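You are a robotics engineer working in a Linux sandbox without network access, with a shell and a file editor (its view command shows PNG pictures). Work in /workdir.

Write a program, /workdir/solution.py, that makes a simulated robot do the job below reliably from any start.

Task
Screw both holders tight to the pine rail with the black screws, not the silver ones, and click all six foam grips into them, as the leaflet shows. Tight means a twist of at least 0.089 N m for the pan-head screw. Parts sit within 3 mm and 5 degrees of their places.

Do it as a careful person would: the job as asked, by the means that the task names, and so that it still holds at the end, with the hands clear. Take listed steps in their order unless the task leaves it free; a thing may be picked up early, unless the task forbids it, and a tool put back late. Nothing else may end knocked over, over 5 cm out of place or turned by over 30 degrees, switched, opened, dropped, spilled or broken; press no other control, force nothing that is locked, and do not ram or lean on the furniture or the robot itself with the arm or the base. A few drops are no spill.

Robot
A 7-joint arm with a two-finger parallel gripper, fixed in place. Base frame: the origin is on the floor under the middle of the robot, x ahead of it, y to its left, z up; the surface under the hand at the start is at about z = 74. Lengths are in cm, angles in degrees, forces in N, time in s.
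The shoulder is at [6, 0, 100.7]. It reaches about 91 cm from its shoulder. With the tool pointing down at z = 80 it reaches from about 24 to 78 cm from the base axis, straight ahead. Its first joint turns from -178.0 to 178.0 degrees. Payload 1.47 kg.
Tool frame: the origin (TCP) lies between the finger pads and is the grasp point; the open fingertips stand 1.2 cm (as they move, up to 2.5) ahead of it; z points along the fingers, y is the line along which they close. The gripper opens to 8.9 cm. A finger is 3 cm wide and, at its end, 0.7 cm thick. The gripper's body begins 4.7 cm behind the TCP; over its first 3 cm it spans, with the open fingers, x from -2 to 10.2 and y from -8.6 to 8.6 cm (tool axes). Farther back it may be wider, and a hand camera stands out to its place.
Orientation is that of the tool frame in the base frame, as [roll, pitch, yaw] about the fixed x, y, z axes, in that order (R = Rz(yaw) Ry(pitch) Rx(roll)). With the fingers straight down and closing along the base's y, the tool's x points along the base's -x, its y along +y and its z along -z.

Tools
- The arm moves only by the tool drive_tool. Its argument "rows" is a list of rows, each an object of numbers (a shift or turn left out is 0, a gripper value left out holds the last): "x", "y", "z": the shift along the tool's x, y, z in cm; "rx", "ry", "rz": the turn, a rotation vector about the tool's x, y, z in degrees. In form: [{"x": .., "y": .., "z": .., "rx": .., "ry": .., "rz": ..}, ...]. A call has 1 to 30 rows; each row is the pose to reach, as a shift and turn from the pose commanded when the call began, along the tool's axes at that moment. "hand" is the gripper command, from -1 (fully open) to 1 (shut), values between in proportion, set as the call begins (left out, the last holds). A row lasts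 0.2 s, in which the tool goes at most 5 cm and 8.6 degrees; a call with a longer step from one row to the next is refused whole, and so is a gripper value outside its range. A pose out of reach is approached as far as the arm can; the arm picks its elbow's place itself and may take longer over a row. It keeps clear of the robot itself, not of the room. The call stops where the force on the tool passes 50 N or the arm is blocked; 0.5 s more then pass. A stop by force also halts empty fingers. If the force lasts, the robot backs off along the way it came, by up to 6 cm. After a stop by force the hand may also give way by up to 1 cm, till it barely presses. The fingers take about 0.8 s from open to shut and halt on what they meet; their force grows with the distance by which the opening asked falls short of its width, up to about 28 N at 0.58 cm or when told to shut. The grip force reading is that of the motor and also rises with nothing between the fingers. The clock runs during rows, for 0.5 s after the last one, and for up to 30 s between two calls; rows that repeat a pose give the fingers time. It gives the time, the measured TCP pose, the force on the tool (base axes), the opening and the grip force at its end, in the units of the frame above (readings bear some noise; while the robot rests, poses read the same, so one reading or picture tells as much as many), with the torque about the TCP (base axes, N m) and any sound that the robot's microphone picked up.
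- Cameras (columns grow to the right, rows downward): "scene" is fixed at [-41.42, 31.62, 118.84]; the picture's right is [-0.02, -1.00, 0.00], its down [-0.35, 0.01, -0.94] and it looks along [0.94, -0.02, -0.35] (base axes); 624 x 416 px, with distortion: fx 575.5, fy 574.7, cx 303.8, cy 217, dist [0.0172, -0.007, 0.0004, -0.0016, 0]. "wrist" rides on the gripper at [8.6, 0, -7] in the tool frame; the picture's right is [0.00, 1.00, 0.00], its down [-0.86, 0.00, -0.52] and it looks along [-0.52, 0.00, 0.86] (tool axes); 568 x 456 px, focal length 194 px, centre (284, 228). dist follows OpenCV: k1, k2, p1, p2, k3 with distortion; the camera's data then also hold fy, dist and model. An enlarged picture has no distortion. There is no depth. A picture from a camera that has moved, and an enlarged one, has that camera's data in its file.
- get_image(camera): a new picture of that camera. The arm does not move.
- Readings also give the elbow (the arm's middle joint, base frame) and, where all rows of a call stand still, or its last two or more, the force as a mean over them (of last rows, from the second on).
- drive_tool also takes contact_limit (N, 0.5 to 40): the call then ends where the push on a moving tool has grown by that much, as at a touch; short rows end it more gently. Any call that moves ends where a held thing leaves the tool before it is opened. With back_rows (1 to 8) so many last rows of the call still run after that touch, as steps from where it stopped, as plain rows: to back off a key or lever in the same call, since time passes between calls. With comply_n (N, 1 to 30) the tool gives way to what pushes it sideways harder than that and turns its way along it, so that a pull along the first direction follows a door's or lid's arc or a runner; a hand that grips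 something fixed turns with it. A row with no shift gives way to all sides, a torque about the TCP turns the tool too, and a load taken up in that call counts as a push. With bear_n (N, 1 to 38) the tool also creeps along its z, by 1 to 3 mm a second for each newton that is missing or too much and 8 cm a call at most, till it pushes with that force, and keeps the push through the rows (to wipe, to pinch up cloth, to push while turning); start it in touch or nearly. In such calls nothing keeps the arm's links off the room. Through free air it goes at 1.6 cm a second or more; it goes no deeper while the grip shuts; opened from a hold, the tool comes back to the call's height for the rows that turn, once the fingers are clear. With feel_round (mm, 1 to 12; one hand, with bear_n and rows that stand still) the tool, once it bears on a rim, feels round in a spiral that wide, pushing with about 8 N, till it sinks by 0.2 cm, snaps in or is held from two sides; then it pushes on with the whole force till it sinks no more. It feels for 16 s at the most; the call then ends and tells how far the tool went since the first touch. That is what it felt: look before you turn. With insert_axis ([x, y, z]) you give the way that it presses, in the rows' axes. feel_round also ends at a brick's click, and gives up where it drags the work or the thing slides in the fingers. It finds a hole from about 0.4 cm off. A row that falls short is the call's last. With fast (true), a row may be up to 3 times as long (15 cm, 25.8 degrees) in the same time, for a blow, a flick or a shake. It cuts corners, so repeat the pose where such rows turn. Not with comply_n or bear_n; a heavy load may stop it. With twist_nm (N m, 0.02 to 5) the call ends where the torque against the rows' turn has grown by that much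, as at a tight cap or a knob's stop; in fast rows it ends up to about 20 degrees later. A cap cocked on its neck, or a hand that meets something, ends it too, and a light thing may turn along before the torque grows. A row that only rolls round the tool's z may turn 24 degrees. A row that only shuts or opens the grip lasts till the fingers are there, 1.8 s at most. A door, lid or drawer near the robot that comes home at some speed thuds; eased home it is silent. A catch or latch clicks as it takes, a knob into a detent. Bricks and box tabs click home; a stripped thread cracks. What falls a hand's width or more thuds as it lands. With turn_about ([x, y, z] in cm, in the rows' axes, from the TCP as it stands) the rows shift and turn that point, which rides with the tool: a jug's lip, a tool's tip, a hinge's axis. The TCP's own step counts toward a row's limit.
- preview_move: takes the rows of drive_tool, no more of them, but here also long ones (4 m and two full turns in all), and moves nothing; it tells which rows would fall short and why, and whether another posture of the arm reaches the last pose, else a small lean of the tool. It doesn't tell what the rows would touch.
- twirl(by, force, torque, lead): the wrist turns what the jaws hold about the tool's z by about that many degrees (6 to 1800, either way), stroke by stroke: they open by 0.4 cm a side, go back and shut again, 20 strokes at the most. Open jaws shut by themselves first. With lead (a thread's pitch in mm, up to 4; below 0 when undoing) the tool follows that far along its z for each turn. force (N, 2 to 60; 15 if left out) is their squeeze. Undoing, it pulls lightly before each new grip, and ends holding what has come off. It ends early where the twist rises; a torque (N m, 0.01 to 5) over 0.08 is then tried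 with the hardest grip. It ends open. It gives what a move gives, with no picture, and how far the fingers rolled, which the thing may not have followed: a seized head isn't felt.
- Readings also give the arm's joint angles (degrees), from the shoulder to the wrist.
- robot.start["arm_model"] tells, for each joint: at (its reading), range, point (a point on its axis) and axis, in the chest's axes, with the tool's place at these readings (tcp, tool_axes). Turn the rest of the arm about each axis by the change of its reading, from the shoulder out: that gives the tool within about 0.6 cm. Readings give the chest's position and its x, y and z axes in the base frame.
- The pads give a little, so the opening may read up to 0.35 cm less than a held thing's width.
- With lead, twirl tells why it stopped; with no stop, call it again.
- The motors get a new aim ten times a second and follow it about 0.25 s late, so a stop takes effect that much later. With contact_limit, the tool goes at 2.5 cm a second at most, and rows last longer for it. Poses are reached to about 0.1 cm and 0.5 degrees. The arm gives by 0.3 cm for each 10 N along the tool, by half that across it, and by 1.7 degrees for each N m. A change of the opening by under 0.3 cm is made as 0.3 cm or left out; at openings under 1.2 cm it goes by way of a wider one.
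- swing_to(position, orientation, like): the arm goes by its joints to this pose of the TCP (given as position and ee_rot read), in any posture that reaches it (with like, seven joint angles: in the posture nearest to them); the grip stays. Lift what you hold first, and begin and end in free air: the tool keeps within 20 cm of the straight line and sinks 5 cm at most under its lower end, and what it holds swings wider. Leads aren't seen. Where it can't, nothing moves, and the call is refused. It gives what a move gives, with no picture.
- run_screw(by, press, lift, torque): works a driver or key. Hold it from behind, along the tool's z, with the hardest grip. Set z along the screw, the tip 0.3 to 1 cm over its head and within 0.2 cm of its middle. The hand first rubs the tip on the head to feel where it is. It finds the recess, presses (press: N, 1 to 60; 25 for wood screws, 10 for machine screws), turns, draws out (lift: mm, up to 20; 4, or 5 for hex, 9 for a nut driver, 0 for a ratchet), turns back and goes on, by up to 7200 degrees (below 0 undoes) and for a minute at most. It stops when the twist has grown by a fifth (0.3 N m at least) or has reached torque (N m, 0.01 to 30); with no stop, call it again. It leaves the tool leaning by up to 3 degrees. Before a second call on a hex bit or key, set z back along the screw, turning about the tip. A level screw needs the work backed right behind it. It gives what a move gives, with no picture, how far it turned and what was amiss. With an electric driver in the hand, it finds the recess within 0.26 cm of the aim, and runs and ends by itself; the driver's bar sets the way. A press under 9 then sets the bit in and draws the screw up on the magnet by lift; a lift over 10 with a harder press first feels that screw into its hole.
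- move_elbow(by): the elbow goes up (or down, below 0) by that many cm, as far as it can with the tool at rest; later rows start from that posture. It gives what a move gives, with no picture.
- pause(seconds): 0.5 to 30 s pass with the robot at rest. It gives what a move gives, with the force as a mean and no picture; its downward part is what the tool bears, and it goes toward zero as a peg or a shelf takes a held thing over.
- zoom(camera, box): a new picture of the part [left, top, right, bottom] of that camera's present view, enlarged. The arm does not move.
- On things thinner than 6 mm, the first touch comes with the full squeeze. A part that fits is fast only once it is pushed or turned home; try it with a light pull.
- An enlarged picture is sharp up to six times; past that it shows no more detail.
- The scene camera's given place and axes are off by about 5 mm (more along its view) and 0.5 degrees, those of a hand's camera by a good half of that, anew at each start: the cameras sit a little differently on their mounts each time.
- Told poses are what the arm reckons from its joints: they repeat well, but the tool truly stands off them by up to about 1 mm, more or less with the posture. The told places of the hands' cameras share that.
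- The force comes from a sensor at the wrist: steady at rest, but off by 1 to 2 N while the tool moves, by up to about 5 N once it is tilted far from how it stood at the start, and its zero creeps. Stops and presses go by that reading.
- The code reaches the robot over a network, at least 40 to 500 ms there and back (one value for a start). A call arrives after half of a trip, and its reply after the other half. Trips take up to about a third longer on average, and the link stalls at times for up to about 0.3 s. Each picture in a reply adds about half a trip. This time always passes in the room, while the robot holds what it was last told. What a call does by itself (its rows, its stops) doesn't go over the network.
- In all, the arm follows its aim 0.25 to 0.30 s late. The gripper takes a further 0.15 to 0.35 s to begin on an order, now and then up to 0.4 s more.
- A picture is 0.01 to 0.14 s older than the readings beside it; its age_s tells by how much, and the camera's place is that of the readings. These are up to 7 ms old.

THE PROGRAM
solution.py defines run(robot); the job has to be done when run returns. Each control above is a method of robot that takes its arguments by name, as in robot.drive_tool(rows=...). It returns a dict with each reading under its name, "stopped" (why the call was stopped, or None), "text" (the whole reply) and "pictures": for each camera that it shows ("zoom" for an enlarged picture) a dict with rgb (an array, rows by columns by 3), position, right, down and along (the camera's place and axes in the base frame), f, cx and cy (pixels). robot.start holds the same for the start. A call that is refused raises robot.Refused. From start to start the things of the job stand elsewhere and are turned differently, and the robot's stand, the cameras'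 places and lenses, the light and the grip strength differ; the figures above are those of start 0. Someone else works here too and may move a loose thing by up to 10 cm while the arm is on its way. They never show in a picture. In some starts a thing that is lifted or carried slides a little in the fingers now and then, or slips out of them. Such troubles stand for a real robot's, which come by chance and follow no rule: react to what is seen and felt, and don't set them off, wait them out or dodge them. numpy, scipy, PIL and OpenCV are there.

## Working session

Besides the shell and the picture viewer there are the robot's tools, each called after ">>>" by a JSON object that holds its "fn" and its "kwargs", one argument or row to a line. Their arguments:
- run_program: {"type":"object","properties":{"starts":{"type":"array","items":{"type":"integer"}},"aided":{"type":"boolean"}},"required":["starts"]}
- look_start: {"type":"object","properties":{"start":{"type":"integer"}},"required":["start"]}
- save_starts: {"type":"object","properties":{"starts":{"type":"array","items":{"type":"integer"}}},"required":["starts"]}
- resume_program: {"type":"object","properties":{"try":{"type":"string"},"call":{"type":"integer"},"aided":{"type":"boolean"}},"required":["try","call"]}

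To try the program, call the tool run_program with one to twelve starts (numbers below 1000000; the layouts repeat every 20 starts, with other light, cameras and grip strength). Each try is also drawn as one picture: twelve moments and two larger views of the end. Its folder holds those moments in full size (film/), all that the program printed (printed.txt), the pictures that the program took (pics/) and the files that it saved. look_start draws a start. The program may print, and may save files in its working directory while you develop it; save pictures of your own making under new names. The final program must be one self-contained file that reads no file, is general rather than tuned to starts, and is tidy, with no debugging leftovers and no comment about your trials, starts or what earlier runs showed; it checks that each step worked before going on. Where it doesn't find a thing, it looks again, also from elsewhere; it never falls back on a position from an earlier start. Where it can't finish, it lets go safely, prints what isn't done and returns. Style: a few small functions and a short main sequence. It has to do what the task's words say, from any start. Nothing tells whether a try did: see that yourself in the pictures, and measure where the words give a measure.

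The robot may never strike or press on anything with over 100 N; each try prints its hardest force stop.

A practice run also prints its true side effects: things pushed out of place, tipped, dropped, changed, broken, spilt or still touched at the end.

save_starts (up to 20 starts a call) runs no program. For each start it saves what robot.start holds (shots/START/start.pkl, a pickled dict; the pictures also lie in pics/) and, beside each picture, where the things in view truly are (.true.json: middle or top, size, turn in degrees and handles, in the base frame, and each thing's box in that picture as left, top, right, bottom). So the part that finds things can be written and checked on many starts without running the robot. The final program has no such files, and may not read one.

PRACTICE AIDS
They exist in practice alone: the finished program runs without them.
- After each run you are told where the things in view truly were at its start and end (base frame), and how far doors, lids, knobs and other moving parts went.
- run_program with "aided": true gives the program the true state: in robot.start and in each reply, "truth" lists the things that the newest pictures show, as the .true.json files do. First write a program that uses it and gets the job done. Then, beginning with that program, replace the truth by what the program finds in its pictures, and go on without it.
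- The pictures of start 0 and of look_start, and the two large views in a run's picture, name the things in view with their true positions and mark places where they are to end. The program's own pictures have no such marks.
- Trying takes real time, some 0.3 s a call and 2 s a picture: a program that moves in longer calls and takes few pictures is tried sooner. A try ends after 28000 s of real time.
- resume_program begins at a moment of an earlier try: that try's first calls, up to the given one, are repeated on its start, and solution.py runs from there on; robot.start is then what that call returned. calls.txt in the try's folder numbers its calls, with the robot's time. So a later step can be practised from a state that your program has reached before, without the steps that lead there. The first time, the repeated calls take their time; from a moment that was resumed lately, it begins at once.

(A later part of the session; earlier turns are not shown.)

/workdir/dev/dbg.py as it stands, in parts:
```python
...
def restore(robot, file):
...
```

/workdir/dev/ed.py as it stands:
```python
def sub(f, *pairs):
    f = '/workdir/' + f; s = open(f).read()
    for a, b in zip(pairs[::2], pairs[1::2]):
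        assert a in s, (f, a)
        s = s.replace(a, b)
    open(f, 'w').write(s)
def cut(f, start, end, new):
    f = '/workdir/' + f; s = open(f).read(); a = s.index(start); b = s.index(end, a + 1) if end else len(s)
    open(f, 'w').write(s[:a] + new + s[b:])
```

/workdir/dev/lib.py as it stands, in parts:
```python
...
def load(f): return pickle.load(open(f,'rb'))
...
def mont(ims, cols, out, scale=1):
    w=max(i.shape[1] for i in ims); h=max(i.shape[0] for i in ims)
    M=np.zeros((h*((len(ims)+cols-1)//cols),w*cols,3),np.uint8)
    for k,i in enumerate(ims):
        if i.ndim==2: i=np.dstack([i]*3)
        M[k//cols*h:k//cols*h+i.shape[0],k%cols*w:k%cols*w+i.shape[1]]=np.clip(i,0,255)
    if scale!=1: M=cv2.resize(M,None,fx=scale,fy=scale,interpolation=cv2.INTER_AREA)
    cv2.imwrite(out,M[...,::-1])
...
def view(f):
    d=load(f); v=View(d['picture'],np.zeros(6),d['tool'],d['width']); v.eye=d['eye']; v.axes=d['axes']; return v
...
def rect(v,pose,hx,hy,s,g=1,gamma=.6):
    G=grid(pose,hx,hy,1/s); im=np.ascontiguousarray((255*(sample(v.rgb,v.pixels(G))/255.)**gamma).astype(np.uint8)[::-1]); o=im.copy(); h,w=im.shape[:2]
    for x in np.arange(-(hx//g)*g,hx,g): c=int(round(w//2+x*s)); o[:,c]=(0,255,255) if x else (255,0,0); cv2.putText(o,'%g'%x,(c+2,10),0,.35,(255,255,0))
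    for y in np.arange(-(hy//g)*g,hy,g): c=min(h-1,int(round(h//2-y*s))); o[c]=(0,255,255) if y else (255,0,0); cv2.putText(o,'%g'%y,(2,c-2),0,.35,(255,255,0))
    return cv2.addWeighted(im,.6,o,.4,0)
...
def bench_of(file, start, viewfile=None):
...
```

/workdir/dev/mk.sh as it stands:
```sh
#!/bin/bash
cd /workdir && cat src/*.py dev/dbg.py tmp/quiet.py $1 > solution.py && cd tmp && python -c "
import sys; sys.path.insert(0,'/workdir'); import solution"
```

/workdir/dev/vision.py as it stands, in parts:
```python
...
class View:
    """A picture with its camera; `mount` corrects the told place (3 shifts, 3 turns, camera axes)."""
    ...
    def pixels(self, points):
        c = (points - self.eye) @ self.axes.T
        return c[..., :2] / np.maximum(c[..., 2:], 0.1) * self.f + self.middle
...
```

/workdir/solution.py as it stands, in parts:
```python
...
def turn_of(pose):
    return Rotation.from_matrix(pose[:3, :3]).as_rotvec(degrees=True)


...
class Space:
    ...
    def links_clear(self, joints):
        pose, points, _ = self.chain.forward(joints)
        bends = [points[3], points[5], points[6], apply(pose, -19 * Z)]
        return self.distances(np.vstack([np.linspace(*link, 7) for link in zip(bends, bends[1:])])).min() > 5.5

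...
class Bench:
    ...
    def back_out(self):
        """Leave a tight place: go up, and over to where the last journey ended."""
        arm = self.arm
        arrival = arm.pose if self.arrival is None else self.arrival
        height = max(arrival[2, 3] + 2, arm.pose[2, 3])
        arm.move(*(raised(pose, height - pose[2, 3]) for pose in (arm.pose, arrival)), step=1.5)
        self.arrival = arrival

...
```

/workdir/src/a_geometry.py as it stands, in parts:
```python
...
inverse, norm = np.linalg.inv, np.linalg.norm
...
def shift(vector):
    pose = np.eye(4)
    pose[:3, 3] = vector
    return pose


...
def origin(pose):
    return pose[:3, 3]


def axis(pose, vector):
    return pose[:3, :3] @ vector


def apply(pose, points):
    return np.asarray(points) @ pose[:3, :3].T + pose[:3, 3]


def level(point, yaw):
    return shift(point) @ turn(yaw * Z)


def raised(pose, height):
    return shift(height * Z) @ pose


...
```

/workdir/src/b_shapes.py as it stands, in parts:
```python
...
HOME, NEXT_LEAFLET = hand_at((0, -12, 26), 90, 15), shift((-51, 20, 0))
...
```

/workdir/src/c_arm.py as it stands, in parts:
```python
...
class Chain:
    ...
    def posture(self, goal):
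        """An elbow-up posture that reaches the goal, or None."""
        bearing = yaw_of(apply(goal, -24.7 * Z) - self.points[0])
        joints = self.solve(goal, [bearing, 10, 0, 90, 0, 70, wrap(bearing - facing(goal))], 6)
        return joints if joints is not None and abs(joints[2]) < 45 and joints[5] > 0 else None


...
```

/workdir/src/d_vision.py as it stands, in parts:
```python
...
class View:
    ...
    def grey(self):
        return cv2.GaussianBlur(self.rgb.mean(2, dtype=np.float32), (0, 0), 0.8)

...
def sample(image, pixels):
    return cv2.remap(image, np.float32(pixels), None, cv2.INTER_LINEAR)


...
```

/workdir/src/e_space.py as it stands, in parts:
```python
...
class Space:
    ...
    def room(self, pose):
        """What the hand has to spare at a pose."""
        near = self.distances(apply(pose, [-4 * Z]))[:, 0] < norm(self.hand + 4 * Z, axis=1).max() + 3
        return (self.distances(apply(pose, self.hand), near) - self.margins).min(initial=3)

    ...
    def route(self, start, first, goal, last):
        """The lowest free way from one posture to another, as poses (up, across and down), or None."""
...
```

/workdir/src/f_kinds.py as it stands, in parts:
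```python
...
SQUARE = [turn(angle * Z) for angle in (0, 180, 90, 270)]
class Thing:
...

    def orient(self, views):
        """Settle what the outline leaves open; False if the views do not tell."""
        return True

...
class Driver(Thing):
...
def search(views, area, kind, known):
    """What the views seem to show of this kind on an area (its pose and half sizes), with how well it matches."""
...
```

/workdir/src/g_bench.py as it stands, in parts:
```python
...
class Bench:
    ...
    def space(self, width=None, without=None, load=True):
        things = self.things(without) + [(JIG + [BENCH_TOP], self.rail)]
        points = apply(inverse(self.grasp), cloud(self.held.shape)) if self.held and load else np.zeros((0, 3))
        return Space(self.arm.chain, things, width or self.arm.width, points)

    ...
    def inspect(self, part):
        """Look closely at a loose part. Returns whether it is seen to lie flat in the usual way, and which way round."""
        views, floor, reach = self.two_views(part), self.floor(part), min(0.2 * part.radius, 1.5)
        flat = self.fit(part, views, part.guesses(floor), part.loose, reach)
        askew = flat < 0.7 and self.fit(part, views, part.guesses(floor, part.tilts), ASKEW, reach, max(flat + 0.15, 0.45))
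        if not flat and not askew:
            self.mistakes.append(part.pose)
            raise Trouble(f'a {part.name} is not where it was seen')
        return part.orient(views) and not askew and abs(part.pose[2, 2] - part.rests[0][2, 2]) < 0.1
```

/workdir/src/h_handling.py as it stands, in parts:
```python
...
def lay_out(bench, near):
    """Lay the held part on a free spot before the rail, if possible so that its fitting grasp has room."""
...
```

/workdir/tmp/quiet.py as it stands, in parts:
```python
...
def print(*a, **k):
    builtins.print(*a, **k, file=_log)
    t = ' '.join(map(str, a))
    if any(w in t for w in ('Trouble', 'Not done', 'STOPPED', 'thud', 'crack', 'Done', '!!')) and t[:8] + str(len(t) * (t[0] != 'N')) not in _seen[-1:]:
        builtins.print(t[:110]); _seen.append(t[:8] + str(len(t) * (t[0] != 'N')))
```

>>> {"fn": "resume_program", "kwargs": {
  "try": "055_start15",
  "call": 432,
  "aided": true
}}

```text
start 15: the program crashed; ended at 700 s after 3 calls; force stops 0; side effects: hr tools power is still touched; picture: runs/059_start15/film.png
truly, at the start (base frame, cm): three-slot holder middle [36.9, 33.7, 77.0], turned 117.0 degrees; three-slot holder middle [50.8, 13.6, 77.0], turned -53.0 degrees; foam grip middle [26.7, 53.8, 75.3], turned 101.0 degrees; foam grip middle [16.3, 50.0, 75.3], turned -160.0 degrees; foam grip middle [51.7, 59.7, 75.3], turned 142.0 degrees; foam grip middle [35.0, 21.7, 75.3], turned 151.0 degrees; foam grip middle [39.7, 56.5, 75.3], turned 87.0 degrees; foam grip middle [58.1, 45.9, 75.3], turned 72.0 degrees; pan-head screw middle [58.7, -1.6, 74.3], turned 117.0 degrees; boxed screw middle [23.3, 41.4, 74.7], turned -147.0 degrees; boxed screw middle [21.4, 39.4,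 74.7], turned 85.0 degrees; screw carton middle [20.7, 41.5, 74.8], turned -41.0 degrees; boxed screw middle [20.2, 43.7, 74.7], turned -88.0 degrees; boxed screw middle [18.5, 42.0, 74.7], turned -102.0 degrees; rack top rail middle [59.6, 28.1, 75.9], turned -45.0 degrees
truly, at the end (base frame, cm): three-slot holder middle [51.3, 36.2, 80.5], turned 135.0 degrees; three-slot holder middle [67.6, 19.9, 80.5], turned -45.0 degrees; foam grip middle [26.7, 53.8, 75.3], turned 101.0 degrees; foam grip middle [16.3, 50.0, 75.3], turned -160.0 degrees; foam grip middle [51.7, 59.7, 75.3], turned 142.0 degrees; foam grip middle [35.0, 21.7, 75.3], turned 151.0 degrees; foam grip middle [39.7, 56.5, 75.3], turned 87.0 degrees; foam grip middle [58.1, 45.9, 75.3], turned 72.0 degrees; pan-head screw middle [61.0, 26.5, 77.4], turned 131.0 degrees; pan-head screw middle [74.2, 13.4, 77.4], turned -124.0 degrees; pan-head screw middle [57.9, 29.6, 77.4], turned -136.0 degrees; electric cross screwdriver middle [72.0, 9.5, 101.1], turned 39.0 degrees; way bar (green end pushed in: it drives in; red: o middle [72.7, 9.3, 96.1], slid to 0.5 (shut -0.5, open 0.5); electric cross screwdriver shaft middle [72.9, 9.9, 90.8], turned to -8927.5 degrees (shut 0.0, open 360.0); tool block middle [80.3, -0.9, 77.5], turned -31.0 degrees; screw block middle [72.7, -6.2, 75.1], turned -45.0 degrees
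truly, parts that move: way bar (green end pushed in: it drives in; red: o slides from -5 (shut) to 5 (open) mm: 5 at the start, 5 to 5 on the way, 5 at the end; electric cross screwdriver shaft turns from 0 (shut) to 360 (open) degrees: -8927.5 at the start, -8927.5 to -8927.5 on the way, -8927.5 at the end
Traceback (most recent call last):
  File "solution.py", line 1450, in run
    b.back_out(); lay_out(b, b.arm.pose); withdraw(b)
                  ~~~~~~~^^^^^^^^^^^^^^^
  File "solution.py", line 988, in lay_out
    place = carry(bench, list(itertools.islice(free, 8)), 3 * Z)
  File "solution.py", line 955, in carry
    goal = bench.travel(*goals)
  File "solution.py", line 727, in travel
    goal, joints, routes = self.plan(space, goals)
                           ~~~~~~~~~^^^^^^^^^^^^^^
  File "solution.py", line 722, in plan
    raise Trouble('the hand finds no free way')
<run_path>.Trouble: the hand finds no free way
```

```bash
cd /workdir; ls runs/055_start15/head*.pkl | tail -1; cat > tmp/x.py <<'E'
exec(open('dev/lib.py').read())
b=bench_of('runs/055_start15/stage428.pkl',15,sorted(glob.glob('runs/055_start15/head*.pkl'))[-1])
b.arm.pose=raised(b.arm.pose,6); b.arm.joints=b.arm.chain.posture(b.arm.pose)
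sp=b.space()
print(sp.room(b.arm.pose), sp.room(b.rail@HOME))
for pt in ((8,-14,0),(0,-14,0),(-8,-14,0)):
  for yaw in (0,180):
    for q in range(4):
        p=raised(b.rail@level(pt,yaw)@Driver.on_its_side@SQUARE[q]@b.grasp,1.5)
        if p[2,2]<-.3:
            j=b.arm.chain.posture(p)
            print(pt,yaw,q,axis(p,Z),round(sp.room(p),2),j, j is not None and bool(sp.route(b.arm.pose,b.arm.joints,p,j)))
E
python3 tmp/x.py
```

```text
runs/055_start15/head0413.pkl
3.0 3.0
(8, -14, 0) 0 0 [-0.54  0.53 -0.65] 1.05 [  -7.5    59.73    4.95   61.85   26.07   98.11 -144.61] True
(8, -14, 0) 180 0 [ 0.54 -0.53 -0.65] 1.05 [ 45.59  22.49  -8.54 129.01 -71.17  49.02 141.49] True
(0, -14, 0) 0 0 [-0.54  0.53 -0.65] 1.05 [  -3.16   46.5     5.35   85.93   29.65   86.25 -146.15] True
(0, -14, 0) 180 0 [ 0.54 -0.53 -0.65] 1.05 [ 55.62  22.22  -6.92 129.01 -62.69  54.96 143.6 ] True
(-8, -14, 0) 0 0 [-0.54  0.53 -0.65] 1.05 [   2.51   37.54    5.8   102.04   34.68   77.56 -146.51] True
(-8, -14, 0) 180 0 [ 0.54 -0.53 -0.65] 1.05 [ 66.4   24.08  -6.56 125.68 -53.66  60.6  144.99] True
```

```bash
cd /workdir; cat >> tmp/x.py <<'E'
def tv(*goals):
    print(len(goals))
    for g in goals[:8]:
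        j=sp.posture(g); print(origin(inverse(b.rail)@g),axis(g,Z),j, j is not None and bool(sp.route(b.arm.pose,b.arm.joints,g,j)))
    raise SystemExit
b.travel=tv
lay_out(b,b.arm.pose)
E
python3 tmp/x.py | tail -n +8; cat runs/059_start15/trace.txt
```

```text
24
[ 13.91 -14.     6.45] [ 0.54 -0.53 -0.65] [ 33.01  24.66 -12.68 123.44 -79.09  40.07 134.45] True
[ 14.12 -12.42   6.45] [ 0.38 -0.66 -0.65] [ 35.54  31.73 -11.97 111.99 -60.6   51.43 131.  ] True
[  9.91 -14.     6.45] [ 0.54 -0.53 -0.65] [ 36.35  22.56 -10.55 126.3  -76.83  43.58 136.37] True
[ 10.28 -16.08   6.45] [ 0.69 -0.32 -0.65] [  23.39   15.52   -4.93  135.96 -108.48   32.22  143.98] True
[ 21.72 -16.08   6.45] [-0.33  0.69 -0.65] [ -17.51   58.43    6.87   62.79   31.3    92.71 -135.83] True
[ 11.34 -17.91   6.45] [ 0.76 -0.06 -0.65] [ -10.92   13.64   20.3   138.68 -146.45   24.57  154.13] True
[ 20.66 -17.91   6.45] [-0.07  0.76 -0.65] [ -22.72   42.67    8.74   91.92   41.8    72.43 -133.5 ] True
[ 10.12 -12.42   6.45] [ 0.38 -0.66 -0.65] [ 39.11  29.95 -10.65 114.43 -59.08  54.27 133.54] True
1 drive 700.4 n15 h c p[71.03, 8.76, 105.46] F[-0.2, -0.4, -3.2] w4.2 f27.7 
```

```bash
cd /workdir; sed -i 's/^b.arm.pose=raised(b.arm.pose,6)/b.arm.pose=raised(b.arrival,105.46-b.arrival[2,3])/' tmp/x.py; python3 tmp/x.py | sed -n '1p;8,12p'; grep -n "def lay_out" -A18 solution.py | head -20; python3 - <<'E'
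exec(open('/workdir/dev/lib.py').read())
b=bench_of('/workdir/runs/055_start15/stage428.pkl',15)
print(b.span,b.held,b.arm.width, b.arm.chain.posture(b.arrival))
E
```

```text
2.771778166679624 3.0
24
[  9.91 -14.     6.45] [ 0.54 -0.53 -0.65] [ 36.35  22.56 -10.55 126.3  -76.83  43.58 136.37] True
[ 10.28 -16.08   6.45] [ 0.69 -0.32 -0.65] [  23.39   15.52   -4.93  135.96 -108.48   32.22  143.98] True
[ 21.72 -16.08   6.45] [-0.33  0.69 -0.65] [ -17.51   58.43    6.87   62.79   31.3    92.71 -135.83] True
[ 11.34 -17.91   6.45] [ 0.76 -0.06 -0.65] [ -10.92   13.64   20.3   138.68 -146.45   24.57  154.13] True
975:def lay_out(bench, near):
976-    """Lay the held part on a free spot before the rail, if possible so that its fitting grasp has room."""
977-    part, space = bench.held, bench.space(bench.span + 1)
978-    points = sorted(itertools.product(range(-28, 25, 4), (-14, -18, -11, -22), (0,)),
979-                    key=lambda point: norm(apply(bench.rail, point) - origin(near)) + 3 * abs(point[1] + 14))
980-    rest = part.on_its_side if isinstance(part, Driver) else part.rests[0]
981-    spots = [bench.rail @ level(point, yaw) @ rest for point in points for yaw in (180, 0, 200, -20, 220, -40, 165, 15)]
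982-    if hasattr(part, 'fitting'):
983-        empty = bench.space(part.fitting[2], load=False)
984-        roomy = (spot for spot in spots if empty.allows(raised(spot @ part.fitting[0], 1.2), 1))
985-        spots = itertools.chain(roomy, spots, (spot @ turn(90 * X) for spot in spots))
986-    places = (spot @ quarter for spot in spots for quarter in SQUARE)
987-    free = (place for place in places if space.allows(raised(place @ bench.grasp, 1.5), 1))
988-    place = carry(bench, list(itertools.islice(free, 8)), 3 * Z)
989-    lower(bench.arm, place @ bench.grasp, 2.0, 0.1)
990-    release(bench)
991-
992-
993-def take_for_fitting(bench, kind, place):
4.1 <__main__.Driver object at 0x7f4a78fab4d0> 8.88 [-5.77 16.26  7.71 95.72 41.13 55.92 95.66]
```

```bash
cd /workdir; cat > tmp/t.py <<'E'
def run(robot):
    b = restore(robot, '/workdir/runs/055_start15/stage428.pkl')
    b.back_out(); print(b.arm.joints, b.arm.width, turn_of(inverse(b.arrival)@b.arm.pose))
    sp=b.space(); tv=b.travel
    def t2(*goals):
        print(len(goals), sp.room(b.arm.pose), sp.links_clear(b.arm.joints))
        return tv(*goals)
    b.travel=t2
    try: lay_out(b, b.arm.pose)
    except Trouble as e: print(e)
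E
cat src/*.py dev/dbg.py tmp/t.py > solution.py
```

```text
(no output)
```

>>> {"fn": "resume_program", "kwargs": {
  "try": "055_start15",
  "call": 432
}}

```text
start 15: the program ran to its end; ended at 700 s after 3 calls; force stops 0; side effects: hr tools power is still touched; picture: runs/060_start15/film.png
truly, at the start (base frame, cm): three-slot holder middle [36.9, 33.7, 77.0], turned 117.0 degrees; three-slot holder middle [50.8, 13.6, 77.0], turned -53.0 degrees; foam grip middle [26.7, 53.8, 75.3], turned 101.0 degrees; foam grip middle [16.3, 50.0, 75.3], turned -160.0 degrees; foam grip middle [51.7, 59.7, 75.3], turned 142.0 degrees; foam grip middle [35.0, 21.7, 75.3], turned 151.0 degrees; foam grip middle [39.7, 56.5, 75.3], turned 87.0 degrees; foam grip middle [58.1, 45.9, 75.3], turned 72.0 degrees; pan-head screw middle [58.7, -1.6, 74.3], turned 117.0 degrees; boxed screw middle [23.3, 41.4, 74.7], turned -147.0 degrees; boxed screw middle [21.4, 39.4, 74.7], turned 85.0 degrees; screw carton middle [20.7, 41.5, 74.8], turned -41.0 degrees; boxed screw middle [20.2, 43.7, 74.7], turned -88.0 degrees; boxed screw middle [18.5, 42.0, 74.7], turned -102.0 degrees; rack top rail middle [59.6, 28.1, 75.9], turned -45.0 degrees
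truly, at the end (base frame, cm): three-slot holder middle [51.3, 36.2, 80.5], turned 135.0 degrees; three-slot holder middle [67.6, 19.9, 80.5], turned -45.0 degrees; foam grip middle [26.7, 53.8, 75.3], turned 101.0 degrees; foam grip middle [16.3, 50.0, 75.3], turned -160.0 degrees; foam grip middle [51.7, 59.7, 75.3], turned 142.0 degrees; foam grip middle [35.0, 21.7, 75.3], turned 151.0 degrees; foam grip middle [39.7, 56.5, 75.3], turned 87.0 degrees; foam grip middle [58.1, 45.9, 75.3], turned 72.0 degrees; pan-head screw middle [61.0, 26.5, 77.4], turned 131.0 degrees; pan-head screw middle [74.2, 13.4, 77.4], turned -124.0 degrees; pan-head screw middle [57.9, 29.6, 77.4], turned -136.0 degrees; electric cross screwdriver middle [72.0, 9.5, 101.1], turned 39.0 degrees; way bar (green end pushed in: it drives in; red: o middle [72.7, 9.3, 96.1], slid to 0.5 (shut -0.5, open 0.5); electric cross screwdriver shaft middle [72.9, 9.9, 90.8], turned to -8927.5 degrees (shut 0.0, open 360.0); tool block middle [80.3, -0.9, 77.5], turned -31.0 degrees; screw block middle [72.7, -6.2, 75.1], turned -45.0 degrees
truly, parts that move: way bar (green end pushed in: it drives in; red: o slides from -5 (shut) to 5 (open) mm: 5 at the start, 5 to 5 on the way, 5 at the end; electric cross screwdriver shaft turns from 0 (shut) to 360 (open) degrees: -8927.5 at the start, -8927.5 to -8927.5 on the way, -8927.5 at the end
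[ -56.3   82.8  111.5   96.4  -83.6   70.4 -175.6] 4.2 [17.39  0.06 20.32]
24 2.9048176946077815 True
the hand finds no free way
```

>>> {"fn": "resume_program", "kwargs": {
  "try": "055_start15",
  "call": 428
}}

```text
start 15: the program ran to its end; ended at 696 s after 7 calls; force stops 0; side effects: none; picture: runs/061_start15/film.png
truly, at the start (base frame, cm): three-slot holder middle [36.9, 33.7, 77.0], turned 117.0 degrees; three-slot holder middle [50.8, 13.6, 77.0], turned -53.0 degrees; foam grip middle [26.7, 53.8, 75.3], turned 101.0 degrees; foam grip middle [16.3, 50.0, 75.3], turned -160.0 degrees; foam grip middle [51.7, 59.7, 75.3], turned 142.0 degrees; foam grip middle [35.0, 21.7, 75.3], turned 151.0 degrees; foam grip middle [39.7, 56.5, 75.3], turned 87.0 degrees; foam grip middle [58.1, 45.9, 75.3], turned 72.0 degrees; pan-head screw middle [58.7, -1.6, 74.3], turned 117.0 degrees; boxed screw middle [23.3, 41.4, 74.7], turned -147.0 degrees; boxed screw middle [21.4, 39.4, 74.7], turned 85.0 degrees; screw carton middle [20.7, 41.5, 74.8], turned -41.0 degrees; boxed screw middle [20.2, 43.7, 74.7], turned -88.0 degrees; boxed screw middle [18.5, 42.0, 74.7], turned -102.0 degrees; rack top rail middle [59.6, 28.1, 75.9], turned -45.0 degrees
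truly, at the end (base frame, cm): three-slot holder middle [51.3, 36.2, 80.5], turned 135.0 degrees; three-slot holder middle [67.6, 19.9, 80.5], turned -45.0 degrees; foam grip middle [26.7, 53.8, 75.3], turned 101.0 degrees; foam grip middle [16.3, 50.0, 75.3], turned -160.0 degrees; foam grip middle [51.7, 59.7, 75.3], turned 142.0 degrees; foam grip middle [35.0, 21.7, 75.3], turned 151.0 degrees; foam grip middle [39.7, 56.5, 75.3], turned 87.0 degrees; foam grip middle [58.1, 45.9, 75.3], turned 72.0 degrees; pan-head screw middle [74.2, 13.4, 77.4], turned -124.0 degrees; electric cross screwdriver middle [59.6, 8.4, 76.2], turned -42.0 degrees; way bar (green end pushed in: it drives in; red: o middle [63.7, 5.4, 76.3], slid to 0.5 (shut -0.5, open 0.5); electric cross screwdriver shaft middle [67.3, 1.4, 76.4], turned to -8927.5 degrees (shut 0.0, open 360.0); rack top rail middle [59.5, 28.1, 75.9], turned -45.0 degrees; screw block middle [72.7, -6.2, 75.1], turned -45.0 degrees; tool block middle [80.3, -0.9, 77.5], turned -31.0 degrees; leaflet middle [83.1, 43.5, 87.3], turned -44.0 degrees
truly, parts that move: way bar (green end pushed in: it drives in; red: o slides from -5 (shut) to 5 (open) mm: 5 at the start, 5 to 5 on the way, 5 at the end; electric cross screwdriver shaft turns from 0 (shut) to 360 (open) degrees: 0 at the start, -8927.5 to 0 on the way, -8927.5 at the end
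[-6.8 15.7  8.8 93.5 39.5 58.1 98.2] 4.2 [-0.02  0.13  0.18]
24 2.7703220213535644 True
```

```bash
cd /workdir; cat > tmp/x.py <<'E'
exec(open('dev/lib.py').read())
ims=[]
for r in ('055_start0','055_start1','055_start2','055_start11','055_start15','055_start16'):
    f=sorted(glob.glob(f'runs/{r}/survey*.pkl'))[0]; d=load(f)
    s=d[1]; R=s['d']['rail']
    views=[View(p,s['mount'],t,w) for p,t,w in d[0][:10]]
    out=[]
    for c in ((-37,-18),(33.5,-15)):
        seen=search(views,(R@shift((*c,0)),7,4),Screw,[])
        out.append([(origin(inverse(R)@p.pose)[:2].round().tolist(),round(float(sc),2)) for p,sc in seen[:3]])
    print(r,out)
    ims+=[rect(views[4],R@shift((-37,-18,.5)),8,6,18,100),rect(views[0],R@shift((33.5,-17,1)),8,6,18,100)]
mont(ims[:8],4,'tmp/a.png')
E
python3 tmp/x.py; grep -h "scores screw \[" runs/055*/log.txt | head -8
```

```text
055_start0 [[([-35.0, -16.0], 0.59), ([-38.0, -17.0], 0.57), ([-32.0, -18.0], 0.52)], []]
055_start1 [[([-35.0, -16.0], 0.72), ([-35.0, -19.0], 0.69), ([-38.0, -19.0], 0.66)], [([29.0, -12.0], 0.34)]]
055_start2 [[([-35.0, -16.0], 0.69), ([-38.0, -17.0], 0.6), ([-35.0, -19.0], 0.58)], [([29.0, -13.0], 0.28)]]
055_start11 [[([-32.0, -16.0], 0.55), ([-32.0, -18.0], 0.54), ([-35.0, -16.0], 0.52)], []]
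055_start15 [[([-35.0, -16.0], 0.59), ([-32.0, -16.0], 0.59), ([-32.0, -18.0], 0.56)], []]
055_start16 [[([-35.0, -16.0], 0.61), ([-32.0, -17.0], 0.59), ([-32.0, -19.0], 0.58)], []]
  scores screw [0.8  0.77 0.73 0.73 0.46 0.31]
  scores screw [0.81 0.43 0.29 0.29 0.27 0.26]
  scores screw [0.89 0.88 0.88 0.88 0.5  0.41]
  scores screw [0.89 0.86 0.43 0.4  0.35 0.35]
  scores screw [0.9  0.88 0.84 0.75 0.53 0.31]
  scores screw [0.89 0.86 0.84 0.44 0.29]
  scores screw [0.9  0.88 0.88 0.85 0.55 0.33]
  scores screw [0.9  0.88 0.88 0.85 0.47 0.3 ]
```

View /workdir/tmp/a.png

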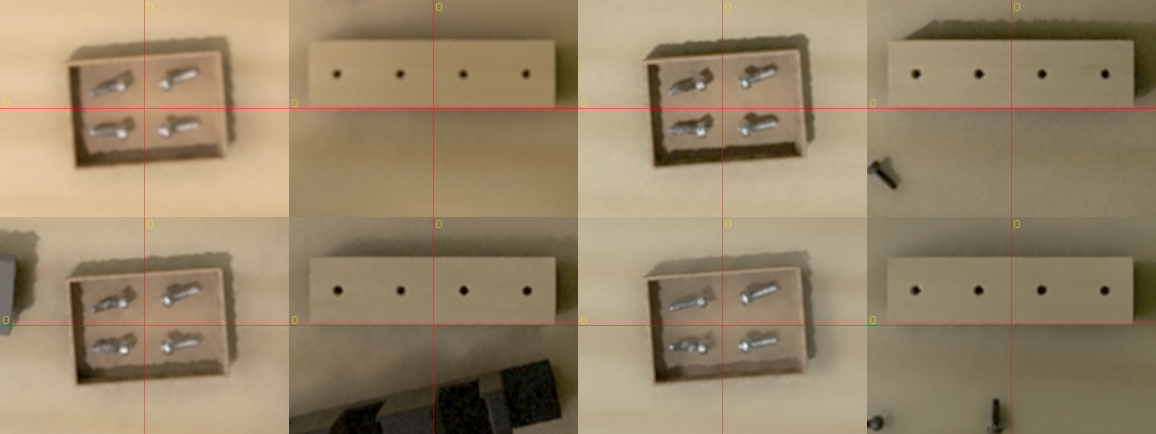

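```bash
cd /workdir; cat > tmp/x.py <<'E'
exec(open('dev/lib.py').read())
import os
def ratio(v,pose):
    g=v.grey(); return np.median(sample(g,v.pixels(apply(pose,[np.linspace(0*Z,-1.5*Z)]))))/np.percentile(g,90)
R={1:[],2:[],'H':[]}
for f in sorted(glob.glob('runs/05[1-5]*/pose*.pkl')):
    d=load(f)
    if d[0]!='Screw': continue
    vs=[view(g) for g in sorted(glob.glob(f.replace('pose','fit').replace('.pkl','_*.pkl')))]
    R['H' if d[3]['held'] is not None else len(vs)].append((round(float(min(ratio(v,d[2]) for v in vs)),2),f[5:]))
for k,v in R.items(): v.sort(); print(k,len(v),v[len(v)//2][0],v[-6:])
d=load(sorted(glob.glob('runs/055_start1/survey*.pkl'))[0]); s=d[1]
views=[View(p,s['mount'],t,w) for p,t,w in d[0][:10]]
print([round(float(ratio(views[4],p.pose)),2) for p,sc in search(views,(s['d']['rail']@shift((-37,-18,0)),7,4),Screw,[])[:4]])
E
python3 tmp/x.py
```

```text
1 184 0.11 [(0.42, '051_start13/pose0278.pkl'), (0.43, '053_start3/pose0237.pkl'), (0.45, '051_start12/pose0459.pkl'), (0.49, '055_start2/pose0364.pkl'), (0.9, '054_start17/pose0180.pkl'), (0.93, '055_start16/pose0173.pkl')]
2 186 0.11 [(0.18, '051_start12/pose0280.pkl'), (0.18, '051_start12/pose0503.pkl'), (0.18, '051_start14/pose0080.pkl'), (0.21, '053_start3/pose0234.pkl'), (0.91, '054_start18/pose0198.pkl'), (0.96, '055_start2/pose0185.pkl')]
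H 87 0.03 [(0.09, '051_start10/pose0262.pkl'), (0.09, '051_start12/pose0537.pkl'), (0.1, '051_start14/pose0470.pkl'), (0.1, '053_start6/pose0307.pkl'), (0.1, '054_start16/pose0263.pkl'), (0.11, '054_start17/pose0361.pkl')]
[0.5, 0.33, 0.38, 0.24]
```

```bash
cd /workdir; cat > tmp/e.py <<'E'
exec(open('dev/ed.py').read())
sub('src/f_kinds.py','''    def orient(self, views):
        """Settle what''','''    def has_its_colour(self, views):
        return True

    def orient(self, views):
        """Settle what''','''    def orient(self, views):
        shank = axis(self.pose, Z)''','''    def has_its_colour(self, views):
        """Whether its shank is black, and not silver."""
        shank = apply(self.pose, [np.linspace(0 * Z, -1.5 * Z)])
        return any(np.median(sample(view.grey(), view.pixels(shank))) < 0.4 * np.percentile(view.grey(), 90) for view in views)

    def orient(self, views):
        shank = axis(self.pose, Z)''')
sub('src/g_bench.py',"        if not flat and not askew:","        if not (flat or askew) or not part.has_its_colour(views):")
E
python3 tmp/e.py; dev/mk.sh
```

```text
(no output)
```

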